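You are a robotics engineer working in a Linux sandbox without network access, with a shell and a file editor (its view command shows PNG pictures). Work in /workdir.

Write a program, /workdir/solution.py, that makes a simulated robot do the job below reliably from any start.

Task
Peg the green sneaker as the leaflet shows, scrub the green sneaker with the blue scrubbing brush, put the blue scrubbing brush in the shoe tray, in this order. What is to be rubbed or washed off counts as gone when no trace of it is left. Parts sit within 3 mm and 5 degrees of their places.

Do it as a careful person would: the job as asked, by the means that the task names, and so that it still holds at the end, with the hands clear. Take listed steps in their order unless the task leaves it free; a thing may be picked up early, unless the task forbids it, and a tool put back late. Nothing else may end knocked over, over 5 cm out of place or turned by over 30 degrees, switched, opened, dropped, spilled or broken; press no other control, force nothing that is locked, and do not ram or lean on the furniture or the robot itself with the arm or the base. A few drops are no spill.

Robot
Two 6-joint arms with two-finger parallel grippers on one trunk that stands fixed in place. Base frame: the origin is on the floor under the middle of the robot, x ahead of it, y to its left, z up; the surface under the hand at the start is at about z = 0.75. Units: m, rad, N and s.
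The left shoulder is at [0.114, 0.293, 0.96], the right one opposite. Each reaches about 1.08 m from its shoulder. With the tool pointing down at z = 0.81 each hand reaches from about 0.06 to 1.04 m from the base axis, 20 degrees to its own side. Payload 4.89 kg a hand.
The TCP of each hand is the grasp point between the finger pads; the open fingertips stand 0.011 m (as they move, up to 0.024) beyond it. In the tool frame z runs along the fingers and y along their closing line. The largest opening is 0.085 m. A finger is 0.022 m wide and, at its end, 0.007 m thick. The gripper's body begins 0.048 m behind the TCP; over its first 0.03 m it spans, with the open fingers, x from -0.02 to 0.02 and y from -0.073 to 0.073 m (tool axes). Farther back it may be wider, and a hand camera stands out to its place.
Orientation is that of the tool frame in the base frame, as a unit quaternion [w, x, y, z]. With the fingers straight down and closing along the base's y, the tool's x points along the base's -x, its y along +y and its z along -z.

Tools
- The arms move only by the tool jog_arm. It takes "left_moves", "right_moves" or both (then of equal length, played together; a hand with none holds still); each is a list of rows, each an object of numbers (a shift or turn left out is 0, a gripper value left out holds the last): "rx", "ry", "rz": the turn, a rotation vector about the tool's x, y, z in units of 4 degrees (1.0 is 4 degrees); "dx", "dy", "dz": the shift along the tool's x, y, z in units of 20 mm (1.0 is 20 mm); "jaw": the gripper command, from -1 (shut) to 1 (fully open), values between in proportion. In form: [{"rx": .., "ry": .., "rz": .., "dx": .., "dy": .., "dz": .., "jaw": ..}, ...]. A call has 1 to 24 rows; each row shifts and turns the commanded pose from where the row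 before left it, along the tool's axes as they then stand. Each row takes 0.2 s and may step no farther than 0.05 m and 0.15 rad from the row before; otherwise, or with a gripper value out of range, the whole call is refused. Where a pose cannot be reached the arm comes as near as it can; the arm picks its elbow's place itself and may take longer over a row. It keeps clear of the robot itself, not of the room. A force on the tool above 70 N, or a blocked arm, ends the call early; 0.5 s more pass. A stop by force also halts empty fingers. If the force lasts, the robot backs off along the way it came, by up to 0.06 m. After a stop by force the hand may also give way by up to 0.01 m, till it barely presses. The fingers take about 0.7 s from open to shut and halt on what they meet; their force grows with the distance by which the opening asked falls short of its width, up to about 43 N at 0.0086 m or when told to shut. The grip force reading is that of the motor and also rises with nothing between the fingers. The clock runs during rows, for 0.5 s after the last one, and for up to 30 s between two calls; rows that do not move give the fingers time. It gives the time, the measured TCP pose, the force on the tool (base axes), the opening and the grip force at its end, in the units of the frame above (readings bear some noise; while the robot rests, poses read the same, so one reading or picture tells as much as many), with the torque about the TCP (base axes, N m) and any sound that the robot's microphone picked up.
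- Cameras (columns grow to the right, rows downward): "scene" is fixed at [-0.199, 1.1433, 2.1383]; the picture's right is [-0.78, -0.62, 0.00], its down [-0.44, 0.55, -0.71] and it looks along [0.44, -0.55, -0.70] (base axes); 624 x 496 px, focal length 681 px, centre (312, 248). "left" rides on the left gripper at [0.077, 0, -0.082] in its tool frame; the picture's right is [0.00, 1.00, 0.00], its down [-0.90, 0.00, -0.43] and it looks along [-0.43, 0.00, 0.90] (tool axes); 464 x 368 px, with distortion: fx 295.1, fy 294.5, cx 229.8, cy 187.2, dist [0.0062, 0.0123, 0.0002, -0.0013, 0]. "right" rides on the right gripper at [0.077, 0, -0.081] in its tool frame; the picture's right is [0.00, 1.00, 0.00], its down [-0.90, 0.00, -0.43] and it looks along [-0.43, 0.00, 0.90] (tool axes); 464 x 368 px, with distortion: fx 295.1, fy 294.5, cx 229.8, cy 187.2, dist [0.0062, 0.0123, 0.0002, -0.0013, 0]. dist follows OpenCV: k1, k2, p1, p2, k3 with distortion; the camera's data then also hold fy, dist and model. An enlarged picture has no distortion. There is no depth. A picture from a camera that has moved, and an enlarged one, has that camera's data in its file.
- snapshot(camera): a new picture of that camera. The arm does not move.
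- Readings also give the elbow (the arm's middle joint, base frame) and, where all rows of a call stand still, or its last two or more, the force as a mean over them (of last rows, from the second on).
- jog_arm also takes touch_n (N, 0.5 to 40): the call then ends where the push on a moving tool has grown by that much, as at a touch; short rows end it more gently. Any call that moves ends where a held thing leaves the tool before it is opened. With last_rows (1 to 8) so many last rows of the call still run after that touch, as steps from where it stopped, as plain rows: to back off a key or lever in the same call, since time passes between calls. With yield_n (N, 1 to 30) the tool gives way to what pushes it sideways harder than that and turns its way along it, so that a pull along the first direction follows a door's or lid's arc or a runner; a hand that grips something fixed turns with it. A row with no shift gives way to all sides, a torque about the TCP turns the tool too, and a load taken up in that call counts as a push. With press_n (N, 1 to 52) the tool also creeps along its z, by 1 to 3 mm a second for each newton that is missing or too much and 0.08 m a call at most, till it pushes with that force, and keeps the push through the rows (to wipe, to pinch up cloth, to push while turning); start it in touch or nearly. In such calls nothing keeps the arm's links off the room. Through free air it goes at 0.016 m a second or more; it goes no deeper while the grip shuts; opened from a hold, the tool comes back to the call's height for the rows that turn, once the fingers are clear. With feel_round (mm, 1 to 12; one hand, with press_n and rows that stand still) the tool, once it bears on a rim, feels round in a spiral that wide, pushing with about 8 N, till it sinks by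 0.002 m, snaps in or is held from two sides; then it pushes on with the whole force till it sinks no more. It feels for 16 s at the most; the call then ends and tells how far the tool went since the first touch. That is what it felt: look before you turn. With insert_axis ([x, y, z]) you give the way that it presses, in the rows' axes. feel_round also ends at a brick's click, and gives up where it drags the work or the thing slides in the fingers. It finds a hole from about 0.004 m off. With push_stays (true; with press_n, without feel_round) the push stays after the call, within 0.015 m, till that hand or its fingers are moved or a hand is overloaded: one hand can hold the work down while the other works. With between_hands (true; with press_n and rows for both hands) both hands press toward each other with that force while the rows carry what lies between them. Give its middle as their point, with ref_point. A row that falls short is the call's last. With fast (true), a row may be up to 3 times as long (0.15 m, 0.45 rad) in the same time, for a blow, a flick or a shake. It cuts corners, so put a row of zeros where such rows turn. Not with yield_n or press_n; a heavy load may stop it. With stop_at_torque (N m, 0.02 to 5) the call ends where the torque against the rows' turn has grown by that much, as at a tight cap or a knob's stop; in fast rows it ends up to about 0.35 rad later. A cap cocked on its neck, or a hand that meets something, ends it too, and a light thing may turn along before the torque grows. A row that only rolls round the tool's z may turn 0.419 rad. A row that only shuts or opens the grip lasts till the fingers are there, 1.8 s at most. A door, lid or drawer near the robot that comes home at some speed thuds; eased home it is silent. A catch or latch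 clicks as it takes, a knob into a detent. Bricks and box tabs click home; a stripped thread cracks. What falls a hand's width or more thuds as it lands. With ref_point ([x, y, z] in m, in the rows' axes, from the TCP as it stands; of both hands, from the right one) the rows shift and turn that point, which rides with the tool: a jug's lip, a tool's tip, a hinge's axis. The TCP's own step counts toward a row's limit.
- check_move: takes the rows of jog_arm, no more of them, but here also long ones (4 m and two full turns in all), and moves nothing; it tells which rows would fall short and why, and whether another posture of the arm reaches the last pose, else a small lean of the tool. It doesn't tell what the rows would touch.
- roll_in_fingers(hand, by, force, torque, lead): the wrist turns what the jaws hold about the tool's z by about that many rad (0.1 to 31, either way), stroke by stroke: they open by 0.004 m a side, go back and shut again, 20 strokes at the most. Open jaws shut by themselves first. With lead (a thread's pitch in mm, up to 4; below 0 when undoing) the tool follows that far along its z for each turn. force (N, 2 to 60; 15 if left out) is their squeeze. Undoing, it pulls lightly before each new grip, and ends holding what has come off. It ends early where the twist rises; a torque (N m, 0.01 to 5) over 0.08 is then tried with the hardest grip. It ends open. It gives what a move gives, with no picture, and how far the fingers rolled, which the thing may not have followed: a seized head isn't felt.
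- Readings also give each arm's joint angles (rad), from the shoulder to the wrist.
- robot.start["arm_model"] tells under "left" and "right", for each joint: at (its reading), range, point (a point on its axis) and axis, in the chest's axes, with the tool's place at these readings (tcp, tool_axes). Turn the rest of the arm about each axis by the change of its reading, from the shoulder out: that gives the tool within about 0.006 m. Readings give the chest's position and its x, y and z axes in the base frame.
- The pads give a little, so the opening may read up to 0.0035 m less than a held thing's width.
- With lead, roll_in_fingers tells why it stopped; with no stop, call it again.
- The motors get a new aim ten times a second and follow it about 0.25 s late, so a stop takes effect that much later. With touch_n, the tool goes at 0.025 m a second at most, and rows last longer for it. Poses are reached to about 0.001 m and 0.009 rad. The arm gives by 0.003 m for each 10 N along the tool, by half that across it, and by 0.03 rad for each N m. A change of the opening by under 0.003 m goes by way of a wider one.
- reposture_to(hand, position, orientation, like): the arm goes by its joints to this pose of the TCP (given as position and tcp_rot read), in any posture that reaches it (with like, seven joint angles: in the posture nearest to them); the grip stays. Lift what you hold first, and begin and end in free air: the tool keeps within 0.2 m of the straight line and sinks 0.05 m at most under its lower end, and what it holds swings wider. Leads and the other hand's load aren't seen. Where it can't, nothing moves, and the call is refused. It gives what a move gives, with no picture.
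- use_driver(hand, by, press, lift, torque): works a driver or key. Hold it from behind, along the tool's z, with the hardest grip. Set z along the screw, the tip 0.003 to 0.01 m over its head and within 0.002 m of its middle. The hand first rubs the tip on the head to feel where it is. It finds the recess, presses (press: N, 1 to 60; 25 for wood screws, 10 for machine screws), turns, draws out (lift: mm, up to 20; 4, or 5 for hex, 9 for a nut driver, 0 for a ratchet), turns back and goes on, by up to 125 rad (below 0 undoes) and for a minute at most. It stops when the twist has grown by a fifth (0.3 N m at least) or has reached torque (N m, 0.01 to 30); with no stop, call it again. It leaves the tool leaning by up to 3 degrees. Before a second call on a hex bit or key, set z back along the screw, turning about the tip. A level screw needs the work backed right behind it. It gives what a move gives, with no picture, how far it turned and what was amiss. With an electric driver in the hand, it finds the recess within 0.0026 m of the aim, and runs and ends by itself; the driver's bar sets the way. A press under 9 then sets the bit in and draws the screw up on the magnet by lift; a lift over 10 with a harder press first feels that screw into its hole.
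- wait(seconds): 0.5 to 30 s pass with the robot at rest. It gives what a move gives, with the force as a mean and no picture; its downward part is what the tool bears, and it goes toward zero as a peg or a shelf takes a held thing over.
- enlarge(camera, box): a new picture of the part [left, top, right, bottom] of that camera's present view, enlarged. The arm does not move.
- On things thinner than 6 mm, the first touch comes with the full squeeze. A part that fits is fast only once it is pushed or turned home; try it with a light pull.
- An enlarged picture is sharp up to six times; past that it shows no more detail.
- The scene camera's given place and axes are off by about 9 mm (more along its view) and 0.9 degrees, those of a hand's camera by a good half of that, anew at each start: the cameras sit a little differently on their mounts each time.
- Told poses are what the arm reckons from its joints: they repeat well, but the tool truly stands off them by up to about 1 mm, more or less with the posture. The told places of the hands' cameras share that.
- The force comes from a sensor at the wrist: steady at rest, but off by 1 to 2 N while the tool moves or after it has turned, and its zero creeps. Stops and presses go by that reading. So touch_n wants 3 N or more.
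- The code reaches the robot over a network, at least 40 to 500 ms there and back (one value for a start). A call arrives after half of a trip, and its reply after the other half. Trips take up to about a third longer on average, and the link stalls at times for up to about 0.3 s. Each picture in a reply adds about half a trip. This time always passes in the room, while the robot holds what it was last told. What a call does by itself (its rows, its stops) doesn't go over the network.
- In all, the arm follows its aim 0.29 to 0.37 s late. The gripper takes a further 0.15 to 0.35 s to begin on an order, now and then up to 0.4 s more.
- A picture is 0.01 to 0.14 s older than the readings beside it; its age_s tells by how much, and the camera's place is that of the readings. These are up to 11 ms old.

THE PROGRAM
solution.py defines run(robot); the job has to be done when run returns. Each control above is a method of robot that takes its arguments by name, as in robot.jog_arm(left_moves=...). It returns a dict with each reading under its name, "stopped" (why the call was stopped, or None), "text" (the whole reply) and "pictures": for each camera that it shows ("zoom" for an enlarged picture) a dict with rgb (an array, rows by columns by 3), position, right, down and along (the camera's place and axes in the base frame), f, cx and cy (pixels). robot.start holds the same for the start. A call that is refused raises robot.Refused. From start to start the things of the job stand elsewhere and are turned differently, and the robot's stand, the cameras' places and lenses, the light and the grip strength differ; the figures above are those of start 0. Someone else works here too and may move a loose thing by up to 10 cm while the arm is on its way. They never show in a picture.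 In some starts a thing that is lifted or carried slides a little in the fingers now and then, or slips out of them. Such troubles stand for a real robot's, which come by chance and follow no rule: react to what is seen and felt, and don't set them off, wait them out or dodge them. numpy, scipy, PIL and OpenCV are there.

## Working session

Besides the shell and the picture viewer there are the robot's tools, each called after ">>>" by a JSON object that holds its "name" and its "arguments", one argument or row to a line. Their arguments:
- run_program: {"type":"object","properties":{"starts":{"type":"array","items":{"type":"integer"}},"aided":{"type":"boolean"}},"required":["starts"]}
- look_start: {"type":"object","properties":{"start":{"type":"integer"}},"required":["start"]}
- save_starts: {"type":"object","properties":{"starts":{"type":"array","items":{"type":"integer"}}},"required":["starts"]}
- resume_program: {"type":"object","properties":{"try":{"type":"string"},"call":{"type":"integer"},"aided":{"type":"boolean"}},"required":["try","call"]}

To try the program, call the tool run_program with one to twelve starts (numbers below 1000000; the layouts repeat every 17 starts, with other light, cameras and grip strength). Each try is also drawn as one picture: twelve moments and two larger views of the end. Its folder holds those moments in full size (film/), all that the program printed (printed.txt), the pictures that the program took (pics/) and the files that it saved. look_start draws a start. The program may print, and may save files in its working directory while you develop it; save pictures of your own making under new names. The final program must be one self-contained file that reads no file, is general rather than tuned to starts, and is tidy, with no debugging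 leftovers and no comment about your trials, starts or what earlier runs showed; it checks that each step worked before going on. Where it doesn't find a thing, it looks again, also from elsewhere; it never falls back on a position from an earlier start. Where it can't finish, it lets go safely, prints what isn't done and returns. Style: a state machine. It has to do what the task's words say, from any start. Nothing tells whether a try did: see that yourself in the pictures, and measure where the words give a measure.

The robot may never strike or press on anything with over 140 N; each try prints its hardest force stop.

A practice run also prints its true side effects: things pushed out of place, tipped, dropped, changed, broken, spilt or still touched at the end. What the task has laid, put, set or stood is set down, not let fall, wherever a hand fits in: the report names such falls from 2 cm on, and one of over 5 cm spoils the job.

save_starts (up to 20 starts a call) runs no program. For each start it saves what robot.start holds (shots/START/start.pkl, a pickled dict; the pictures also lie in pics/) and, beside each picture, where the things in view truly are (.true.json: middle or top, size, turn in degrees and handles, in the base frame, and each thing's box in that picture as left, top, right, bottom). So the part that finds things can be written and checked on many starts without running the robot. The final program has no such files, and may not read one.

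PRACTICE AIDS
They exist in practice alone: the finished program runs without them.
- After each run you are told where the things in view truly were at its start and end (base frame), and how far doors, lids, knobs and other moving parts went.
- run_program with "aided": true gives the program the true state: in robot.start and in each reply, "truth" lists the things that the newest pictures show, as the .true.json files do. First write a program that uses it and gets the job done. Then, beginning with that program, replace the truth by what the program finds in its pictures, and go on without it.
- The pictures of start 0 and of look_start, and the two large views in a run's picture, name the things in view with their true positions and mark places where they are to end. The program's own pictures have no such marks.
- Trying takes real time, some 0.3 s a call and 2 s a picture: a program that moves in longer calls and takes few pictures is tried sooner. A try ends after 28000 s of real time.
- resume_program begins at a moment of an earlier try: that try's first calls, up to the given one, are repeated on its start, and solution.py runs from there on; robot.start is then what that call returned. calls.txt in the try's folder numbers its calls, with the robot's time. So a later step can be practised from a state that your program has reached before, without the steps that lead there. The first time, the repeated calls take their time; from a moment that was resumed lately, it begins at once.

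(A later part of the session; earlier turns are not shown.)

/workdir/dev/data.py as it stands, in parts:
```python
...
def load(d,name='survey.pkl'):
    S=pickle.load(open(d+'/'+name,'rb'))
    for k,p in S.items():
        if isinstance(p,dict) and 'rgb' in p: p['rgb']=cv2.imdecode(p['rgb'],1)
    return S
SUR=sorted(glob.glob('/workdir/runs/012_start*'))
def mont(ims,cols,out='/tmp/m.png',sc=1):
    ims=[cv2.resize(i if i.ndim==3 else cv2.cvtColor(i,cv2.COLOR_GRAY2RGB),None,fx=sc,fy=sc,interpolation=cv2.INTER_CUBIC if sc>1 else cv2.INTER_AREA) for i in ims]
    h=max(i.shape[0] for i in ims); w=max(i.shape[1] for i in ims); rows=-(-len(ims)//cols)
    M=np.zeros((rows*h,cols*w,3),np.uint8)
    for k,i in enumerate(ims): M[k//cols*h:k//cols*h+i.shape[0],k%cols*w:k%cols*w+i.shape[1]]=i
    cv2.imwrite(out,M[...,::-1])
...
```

View /workdir/start0/pics/000_scene.png

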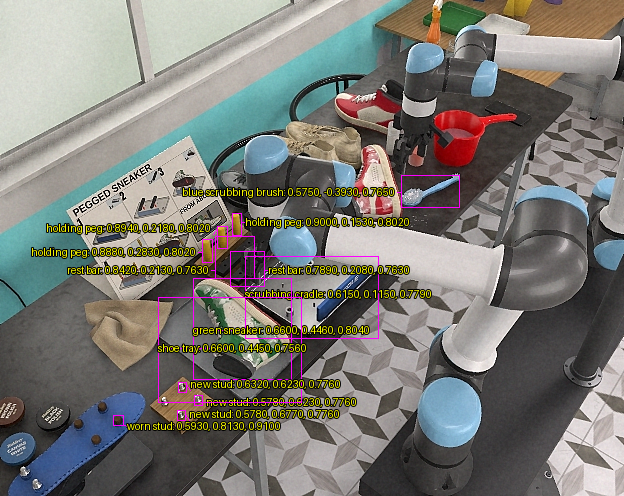

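```bash
cd /workdir/dev; cat e1.py; cat t14.py; cat t13.py; python -c "
from geo import *
from data import *
S=load(SUR[0]); print(S.keys())
mont([S[k]['rgb'] for k in ['o0','o1','s0','c0','c1','r0','r1','r2','b0']],3)
for t in S['truth']: print({k:v for k,v in t.items() if k!='box'})
"
```

```text
def run(robot):
    import io,contextlib,sys
    x=X(robot); h='left'; B='blue scrubbing brush'; S=rz(-90); O=np.array([0.613,0.116,0.772]); out=sys.stdout
    def pose(s,stroke=0,lift=0):
        sx,sy,hh,a,b,off=s; R=S@ry(a)@rx(-b)@down(90)
        return O+S@np.array([sx,sy,hh])/1000+R@np.array([stroke,off,-42-lift])/1000,R
    def see(name):
        p=x.pose(h)[0]; x.go(h,[p[0],p[1],0.97])
        for k,(sx,roll) in enumerate(((-0.09,-20),(0.08,15))):
            T=O+S@[sx,-0.01,0.08]; R=rx(roll)@down(0,-15); x.go(h,T-R@(CAMP+0.24*CAMA+np.array([0,0.1*np.sign(sx),0])-0.03*np.array([-0.9,0,-0.43])),R); r=robot.snapshot(camera=h); x.zoom(h,boxat(r['pictures'][h],T,230,184),name+str(k))
        print([(t['name'][:9],t['centre'],t['yaw'],t['tilt']) for t in r['truth'] if t['name'] in(B,'green sneaker')],x.last['t'],file=out)
        x.go(h,O+[0,0,0.2],down(0))
    # x,y,h,lean toward toe,lean toward laces,brush centre offset toward heel
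    pulls=[[(119,-40,93,28,8,-14),(119,-40,93,28,8,8),(105,-40,99,19,8,8),(85,-42,104,8,6,8),(60,-42,108,0,5,8),(35,-42,105,-7,5,8),(5,-42,98,-13,2,8)],
           [(119,-35,91,28,16,-14),(119,-35,91,28,16,8),(95,-31,98,12,20,8),(60,-28,101,2,20,8),(25,-22,99,-5,17,8),(0,-12,93,-5,14,8)]]
    def tt(): return [(t['centre'],t['yaw'],t['tilt']) for t in robot.snapshot(camera=h)['truth'] if t['name']=='green sneaker']
    with contextlib.redirect_stdout(io.StringIO()):
        for k in range(8):
            L=np.array(pulls[k%2],float); s=np.r_[0,np.cumsum(np.hypot(np.linalg.norm(np.diff(L[:,[0,1,2,5]],axis=0),axis=1),1.0*np.diff(L[:,3])))]
            t=np.linspace(0,s[-1],int(s[-1]/11)+2); st=np.array([np.interp(t,s,c) for c in L.T]).T
            p,R=pose(L[0],0,25); x.go(h,[p[0],p[1],max(p[2],0.93)],R); x.go(h,*pose(L[0],0,4))
            p0,R0=pose(L[0]); rows=[{}]*2
            for q in st[1:]:
                p,R=pose(q); rows+=x.rows(p0,R0,p,R); p0,R0=p,R
            r=x.jog(h,rows,press_n=3)
            print(k,len(rows),tt(),(R.T@(x.pose(h)[0]-p)*1000).round(1),(R.T@r['left_contact_force']).round(1),r['t'],r['stopped'],file=out)
            x.go(h,[*x.pose(h)[0][:2],0.94])
            if k in (1,3,5,7): see('v%d'%k)
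    lanes=[([(5,-42,98,-13,0,0),(-55,-42,86,-7,0,0),(-100,-42,80,-10,0,0)],1,3,0),
           ([(-5,-10,92,-5,14,0),(-30,-8,89,-5,8,0),(-70,-12,85,-7,3,0)],1,3,0),
           ([(-100,-42,80,-10,0,0),(-115,-42,76,-17,0,-3),(-128,-42,71,-28,0,-8),(-132,-42,68,-33,0,-8)],0,3,0),
           ([(-85,30,83,-8,0,0),(-105,30,77,-19,0,0),(-120,30,71,-32,0,-2),(-127,29,65,-40,0,-4)],0,3,1)]
    with contextlib.redirect_stdout(io.StringIO()):
        for k,(lane,lw,F,look_) in enumerate(lanes):
            L=np.array(lane,float); s=np.r_[0,np.cumsum(np.hypot(np.linalg.norm(np.diff(L[:,:3],axis=0),axis=1),1.0*np.diff(L[:,3])))]
            n=int(np.ceil(s[-1]/12)); t=np.r_[[0]*4,np.linspace(0,s[-1],4*n),[s[-1]]*4]; st=np.array([np.interp(t,s,c) for c in L.T]).T
            p,R=pose(L[0],0,40); x.go(h,[p[0],p[1],max(p[2],0.93)],R); x.go(h,*pose(L[0],0,10)); x.go(h,*pose(L[0],0,-10),step=0.003,touch_n=3)
            p0,R0=pose(L[0]); print('touch',(R0.T@(x.pose(h)[0]-p0)*1000).round(1),file=out)
            rows=[]; P=[]
            for i,q in enumerate(st):
                q=q.copy(); q[5]+=lw*[10,0,-10,0][i%4]
                p,R=pose(q,(1-lw)*[15,0,-15,0][i%4]); rows+=x.rows(p0,R0,p,R); p0,R0=p,R; P.append((p,R))
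            for i in range(0,len(rows),24):
                r=x.jog(h,rows[i:i+24],press_n=F); p,R=P[min(i+23,len(P)-1)]
                tt=[(t['centre'],t['yaw'],t['tilt']) for t in robot.snapshot(camera=h)['truth'] if t['name']=='green sneaker']
                print(tt,st[min(i+23,len(P)-1)][:2].round(),(R.T@(x.pose(h)[0]-p)*1000).round(1),(R.T@r['left_contact_force']).round(1),r['t'],r['stopped'],file=out)
            p,R=x.pose(h); x.go(h,p-0.03*R[:,2]); x.go(h,[*x.pose(h)[0][:2],0.94])
            if look_: see('w%d'%k)
from geo import *
from data import *
cal=pickle.load(open('cal.pkl','rb')); ims=[]
S=load(SUR[1]); print([t for t in S['truth'] if t['name'] in('peg board','cradle leaflet','shoe tray')])
d=SUR[1]; t=things(S,'rest bar')[1]; o=np.array([*t['centre'][:2],0])
for n,z in (('r0',0.774),('r1',0.774),('r2',0.774),('r1',0.754)):
    c=Cam(S[n],cal[d]['x']); X,Y=np.meshgrid(np.arange(-90,110,.4),np.arange(110,-110,-.4)); im=c.samp(np.stack([X/1000,Y/1000,X*0+z],-1)+o)
    for x in range(-80,110,10):
        if x%20==0: cv2.putText(im,str(x),(int((x+90)*2.5)-10,12),0,0.4,(255,255,0))
        for y in range(-100,101,20): cv2.circle(im,(int((x+90)*2.5),int((110-y)*2.5)),1,(255,0,0),-1)
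    ims.append(im)
mont(ims,4,'/tmp/m.png')
ims=[]
for d in SUR[:6]:
    S=load(d); t=things(S,'scrubbing cradle')[0]; R=Rot.from_euler('z',t['yaw'],degrees=True).as_matrix(); o=np.array([*t['centre'][:2],0])
    for n in ('c0','c1'):
      c=Cam(S[n],cal[d]['x'])
      for u,v,z in [(-164.7,-23.2,.774),(166,-56,.774),(4.8,45,.774),(-100.5,-55.5,.767),(52,55.5,.767),(-136,-96,.808),(136,-96,.808)]:
        X,Y=np.meshgrid(np.arange(-16,16,.25)+u,np.arange(16,-16,-.25)+v); im=c.samp(np.stack([X/1000,Y/1000,X*0+z],-1)@R.T+o); cv2.circle(im,(64,64),1,(255,0,0),-1); ims.append(im)
mont(ims,14,'/tmp/m2.png')
from kin import *
from xlib import *
st=pickle.load(open('/workdir/shots/0/start.pkl','rb')); L=Arm(st,'left')
np.set_printoptions(precision=2,suppress=True,linewidth=150)
for c in [(0.656,-0.026),(0.615,-0.035),(0.551,0.167),(0.665,0.165)]:
    for sx,sy,h,a,b in [(130,-40,85,a,b) for a in (25,35,45) for b in (0,20)]+[(-135,-40,65,-45,0),(50,-20,95,0,30)]:
        S=rz(-90); R=S@ry(a)@rx(-b)@down(90); p=np.array([*c,0.772])+S@np.array([sx,sy,h])/1000-0.042*R[:,2]
        q,e=L.ik(p,R,L.ik(p,down(0))[0]); print(c,sx,a,b,q,round(e,4))
dict_keys(['o0', 'b0', 's0', 'sz', 'b1', 's1', 'b2', 's2', 'b3', 's3', 'b4', 's4', 'b5', 's5', 's6', 's7', 'o1', 'c0', 'c1', 'c2', 'r0', 'r1', 'r2', 'truth', 'arm_model'])
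{'name': 'scrubbing cradle', 'centre': [0.597, 0.117, 0.779], 'size': [0.39, 0.23, 0.058], 'yaw': -90.0, 'tilt': 0, 'foot_top_z': [0.75, 0.808]}
{'name': 'rest bar', 'centre': [0.781, 0.22, 0.763], 'size': [0.03, 0.166, 0.018], 'yaw': 0.0, 'tilt': 0, 'foot_top_z': [0.754, 0.772]}
{'name': 'rest bar', 'centre': [0.835, 0.22, 0.763], 'size': [0.03, 0.166, 0.018], 'yaw': 0.0, 'tilt': 0, 'foot_top_z': [0.754, 0.772]}
{'name': 'holding peg', 'centre': [0.887, 0.285, 0.802], 'size': [0.022, 0.022, 0.089], 'yaw': -90.0, 'tilt': 0, 'foot_top_z': [0.758, 0.847]}
{'name': 'holding peg', 'centre': [0.887, 0.22, 0.802], 'size': [0.022, 0.022, 0.089], 'yaw': -90.0, 'tilt': 0, 'foot_top_z': [0.758, 0.847]}
{'name': 'holding peg', 'centre': [0.887, 0.155, 0.802], 'size': [0.022, 0.022, 0.089], 'yaw': -90.0, 'tilt': 0, 'foot_top_z': [0.758, 0.847]}
{'name': 'green sneaker', 'centre': [0.652, 0.47, 0.804], 'size': [0.297, 0.108, 0.162], 'yaw': 0.0, 'tilt': 89, 'foot_top_z': [0.734, 0.873]}
{'name': 'blue scrubbing brush', 'centre': [0.565, -0.399, 0.765], 'size': [0.235, 0.049, 0.03], 'yaw': -123.0, 'tilt': 0, 'foot_top_z': [0.75, 0.78]}
{'name': 'worn stud', 'centre': [0.593, 0.813, 0.91], 'size': [0.018, 0.018, 0.017], 'yaw': -90.0, 'tilt': 0, 'foot_top_z': [0.902, 0.918]}
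{'name': 'worn stud', 'centre': [0.643, 0.813, 0.91], 'size': [0.018, 0.018, 0.017], 'yaw': -90.0, 'tilt': 0, 'foot_top_z': [0.902, 0.918]}
{'name': 'black-bristled shoe brush', 'centre': [0.781, 0.019, 0.768], 'size': [0.112, 0.036, 0.042], 'yaw': -108.0, 'tilt': 90, 'foot_top_z': [0.75, 0.786]}
{'name': 'new stud', 'centre': [0.578, 0.623, 0.776], 'size': [0.018, 0.018, 0.026], 'yaw': -90.0, 'tilt': 0, 'foot_top_z': [0.763, 0.789]}
{'name': 'new stud', 'centre': [0.578, 0.677, 0.776], 'size': [0.018, 0.018, 0.026], 'yaw': -90.0, 'tilt': 0, 'foot_top_z': [0.763, 0.789]}
{'name': 'new stud', 'centre': [0.632, 0.623, 0.776], 'size': [0.018, 0.018, 0.026], 'yaw': -90.0, 'tilt': 0, 'foot_top_z': [0.763, 0.789]}
{'name': 'new stud', 'centre': [0.632, 0.677, 0.776], 'size': [0.018, 0.018, 0.026], 'yaw': -90.0, 'tilt': 0, 'foot_top_z': [0.763, 0.789]}
{'name': 'stud block', 'centre': [0.605, 0.65, 0.759], 'size': [0.104, 0.104, 0.018], 'yaw': -90.0, 'tilt': 0, 'foot_top_z': [0.75, 0.768]}
{'name': 'pump top', 'centre': [0.698, -0.494, 0.823], 'size': [0.043, 0.043, 0.134], 'yaw': -90.0, 'tilt': 0, 'foot_top_z': [0.756, 0.89]}
{'name': 'soap pump bottle', 'centre': [0.698, -0.494, 0.813], 'size': [0.051, 0.05, 0.126], 'yaw': -90.0, 'tilt': 0, 'foot_top_z': [0.75, 0.876]}
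{'name': 'right red sneaker', 'centre': [0.735, -0.247, 0.801], 'size': [0.306, 0.112, 0.167], 'yaw': -41.0, 'tilt': 89, 'foot_top_z': [0.729, 0.873]}
{'name': 'red water dipper', 'centre': [0.596, -0.673, 0.812], 'size': [0.296, 0.153, 0.124], 'yaw': -129.0, 'tilt': 0, 'foot_top_z': [0.75, 0.874], 'handles': [[0.549, -0.733, 0.865]]}
{'name': 'white cleaner spray', 'centre': [0.792, -0.489, 0.798], 'size': [0.039, 0.039, 0.096], 'yaw': -90.0, 'tilt': 0, 'foot_top_z': [0.75, 0.846]}
{'name': 'waterproofing spray can', 'centre': [0.789, -0.532, 0.805], 'size': [0.037, 0.037, 0.109], 'yaw': -102.0, 'tilt': 0, 'foot_top_z': [0.75, 0.859]}
{'name': 'shoe tray', 'centre': [0.652, 0.469, 0.756], 'size': [0.21, 0.34, 0.012], 'yaw': -90.0, 'tilt': 0, 'foot_top_z': [0.75, 0.762]}
{'name': 'soap pump', 'centre': [0.699, -0.498, 0.912], 'handles': [[0.698, -0.494, 0.919]], 'moves': 'slides', 'axis': [0.0, 0.0, -1.0], 'now': -0.0, 'shut_open': [0.0, 0.01]}
{'name': 'white spray cap', 'centre': [0.789, -0.532, 0.867], 'size': [0.03, 0.03, 0.026], 'yaw': -102.0, 'tilt': 0, 'foot_top_z': [0.855, 0.88]}
{'name': 'white cleaner spray button', 'centre': [0.792, -0.489, 0.856], 'handles': [[0.792, -0.489, 0.861]], 'moves': 'slides', 'axis': [0.0, 0.0, -1.0], 'now': -0.0, 'shut_open': [0.0, 0.004]}
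{'name': 'clear spray cap', 'centre': [0.792, -0.489, 0.848], 'size': [0.039, 0.039, 0.037], 'yaw': -90.0, 'tilt': 0, 'foot_top_z': [0.829, 0.866]}
{'name': 'peg board', 'centre': [0.836, 0.22, 0.763], 'size': [0.2, 0.147, 0.026], 'yaw': -90.0, 'tilt': 0, 'foot_top_z': [0.75, 0.776]}
{'name': 'cradle leaflet', 'centre': [1.037, 0.316, 0.883], 'size': [0.42, 0.193, 0.265], 'yaw': -89.0, 'tilt': 0, 'foot_top_z': [0.75, 1.015]}
{'name': 'left black boot', 'centre': [0.976, 0.003, 0.835], 'size': [0.292, 0.1, 0.17], 'yaw': 1.0, 'tilt': 0, 'foot_top_z': [0.75, 0.92]}
```

View /tmp/m.png

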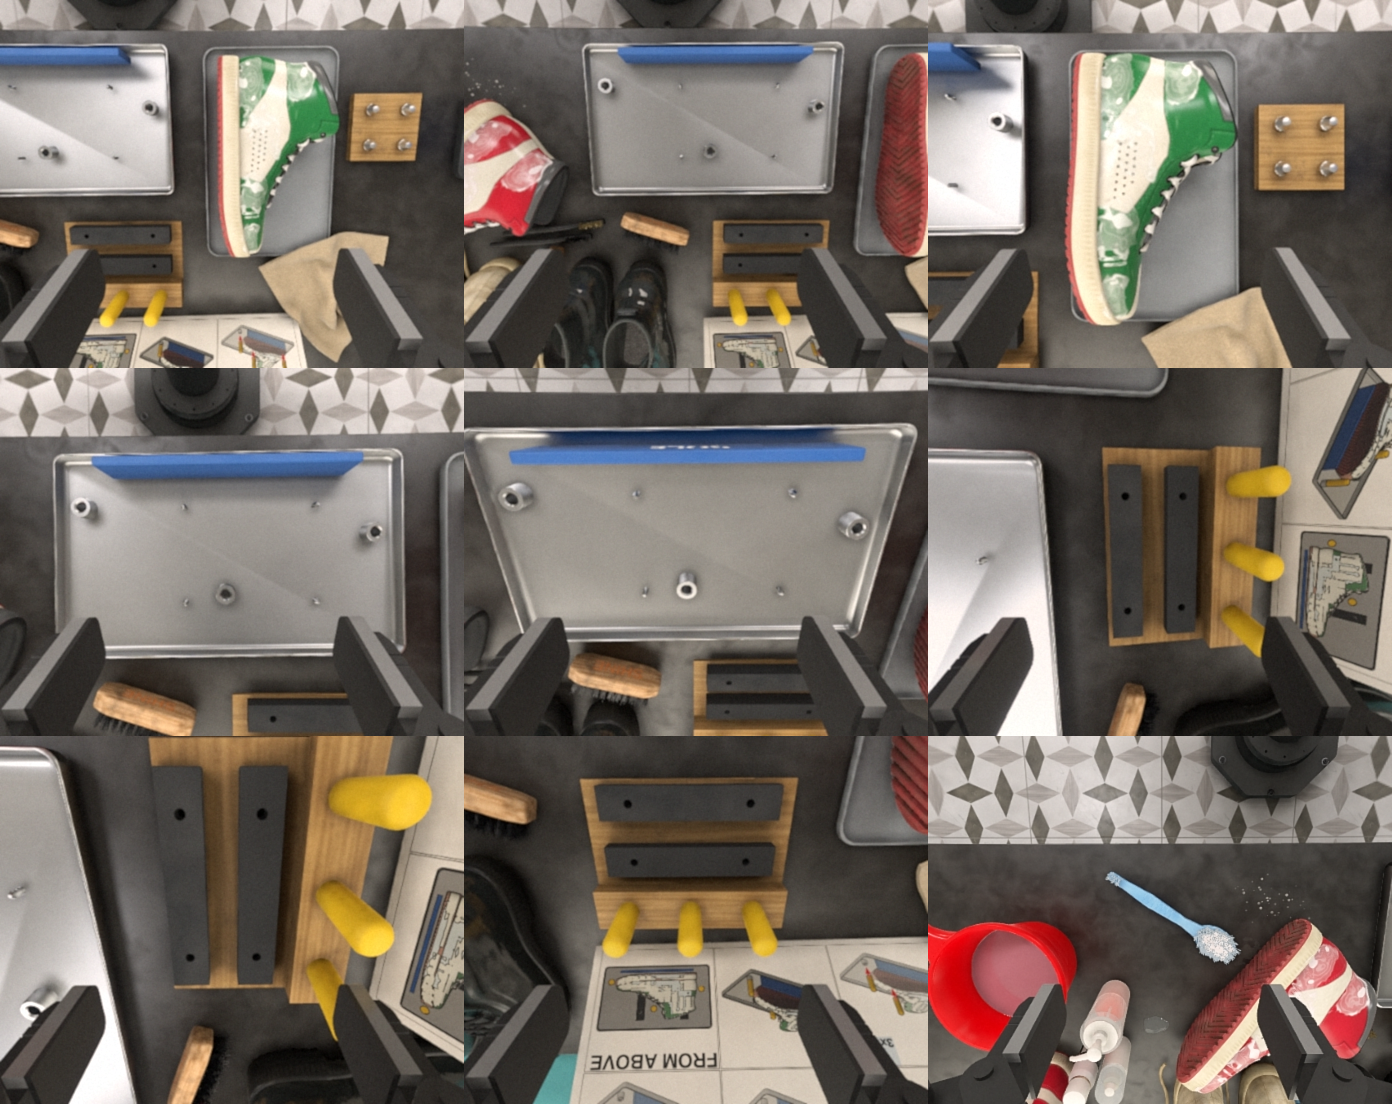

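View /workdir/dev/leafrect.png

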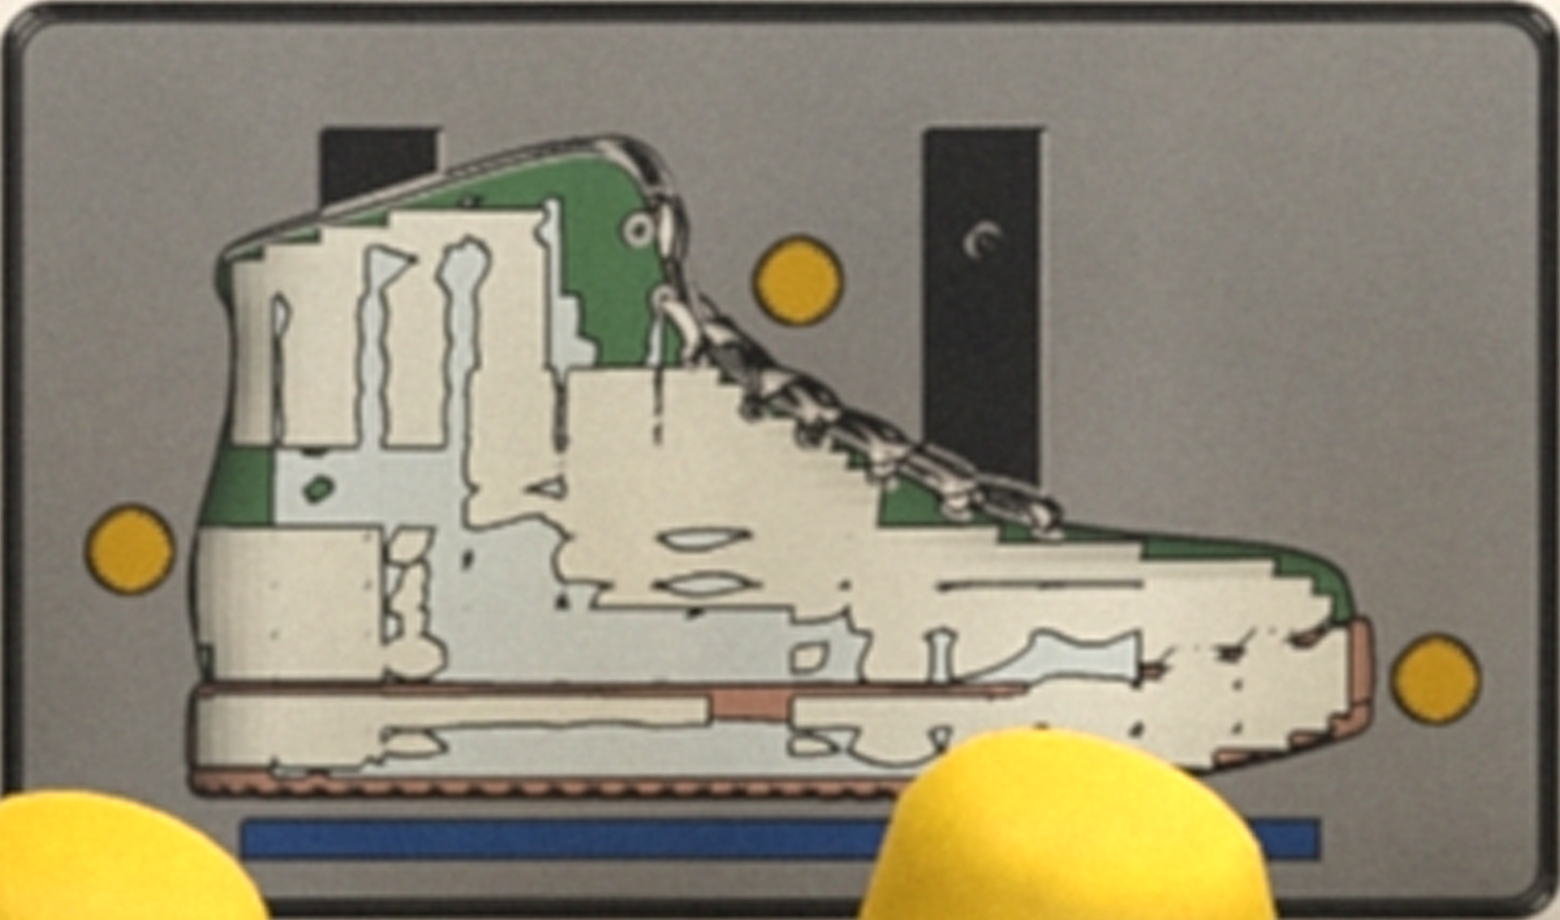

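```bash
cd /workdir/dev; python -c "
from geo import *
from data import *
SS=[load(d) for d in SUR]
mont([S['o0']['rgb'] for S in SS],4,'/tmp/m.png')
mont([S['o1']['rgb'] for S in SS],4,'/tmp/m2.png')
mont([S['b0']['rgb'] for S in SS],4,'/tmp/m3.png')
"; ls ../runs/006_start0 ../runs/009_start0 ../runs/010_start0 | head -150
```

```text
../runs/006_start0:
a0.pkl
a0.png
a1.pkl
a1.png
a2.pkl
a2.png
a3.pkl
a3.png
a4.pkl
a4.png
a5.pkl
a5.png
a6.pkl
a6.png
a7.pkl
a7.png
a8.pkl
a8.png
calls.txt
film
film.png
pics
printed.txt
solution.py

../runs/009_start0:
calls.txt
film
film.png
p00.pkl
p00.png
p01.pkl
p01.png
p02.pkl
p02.png
p10.pkl
p10.png
p11.pkl
p11.png
p12.pkl
p12.png
p20.pkl
p20.png
p21.pkl
p21.png
p22.pkl
p22.png
p30.pkl
p30.png
p31.pkl
p31.png
p32.pkl
p32.png
pics
printed.txt
solution.py

../runs/010_start0:
calls.txt
film
film.png
pics
printed.txt
q0.pkl
q0.png
q1.pkl
q1.png
q2.pkl
q2.png
q3.pkl
q3.png
q4.pkl
q4.png
q5.pkl
q5.png
q6.pkl
q6.png
q7.pkl
q7.png
solution.py
```

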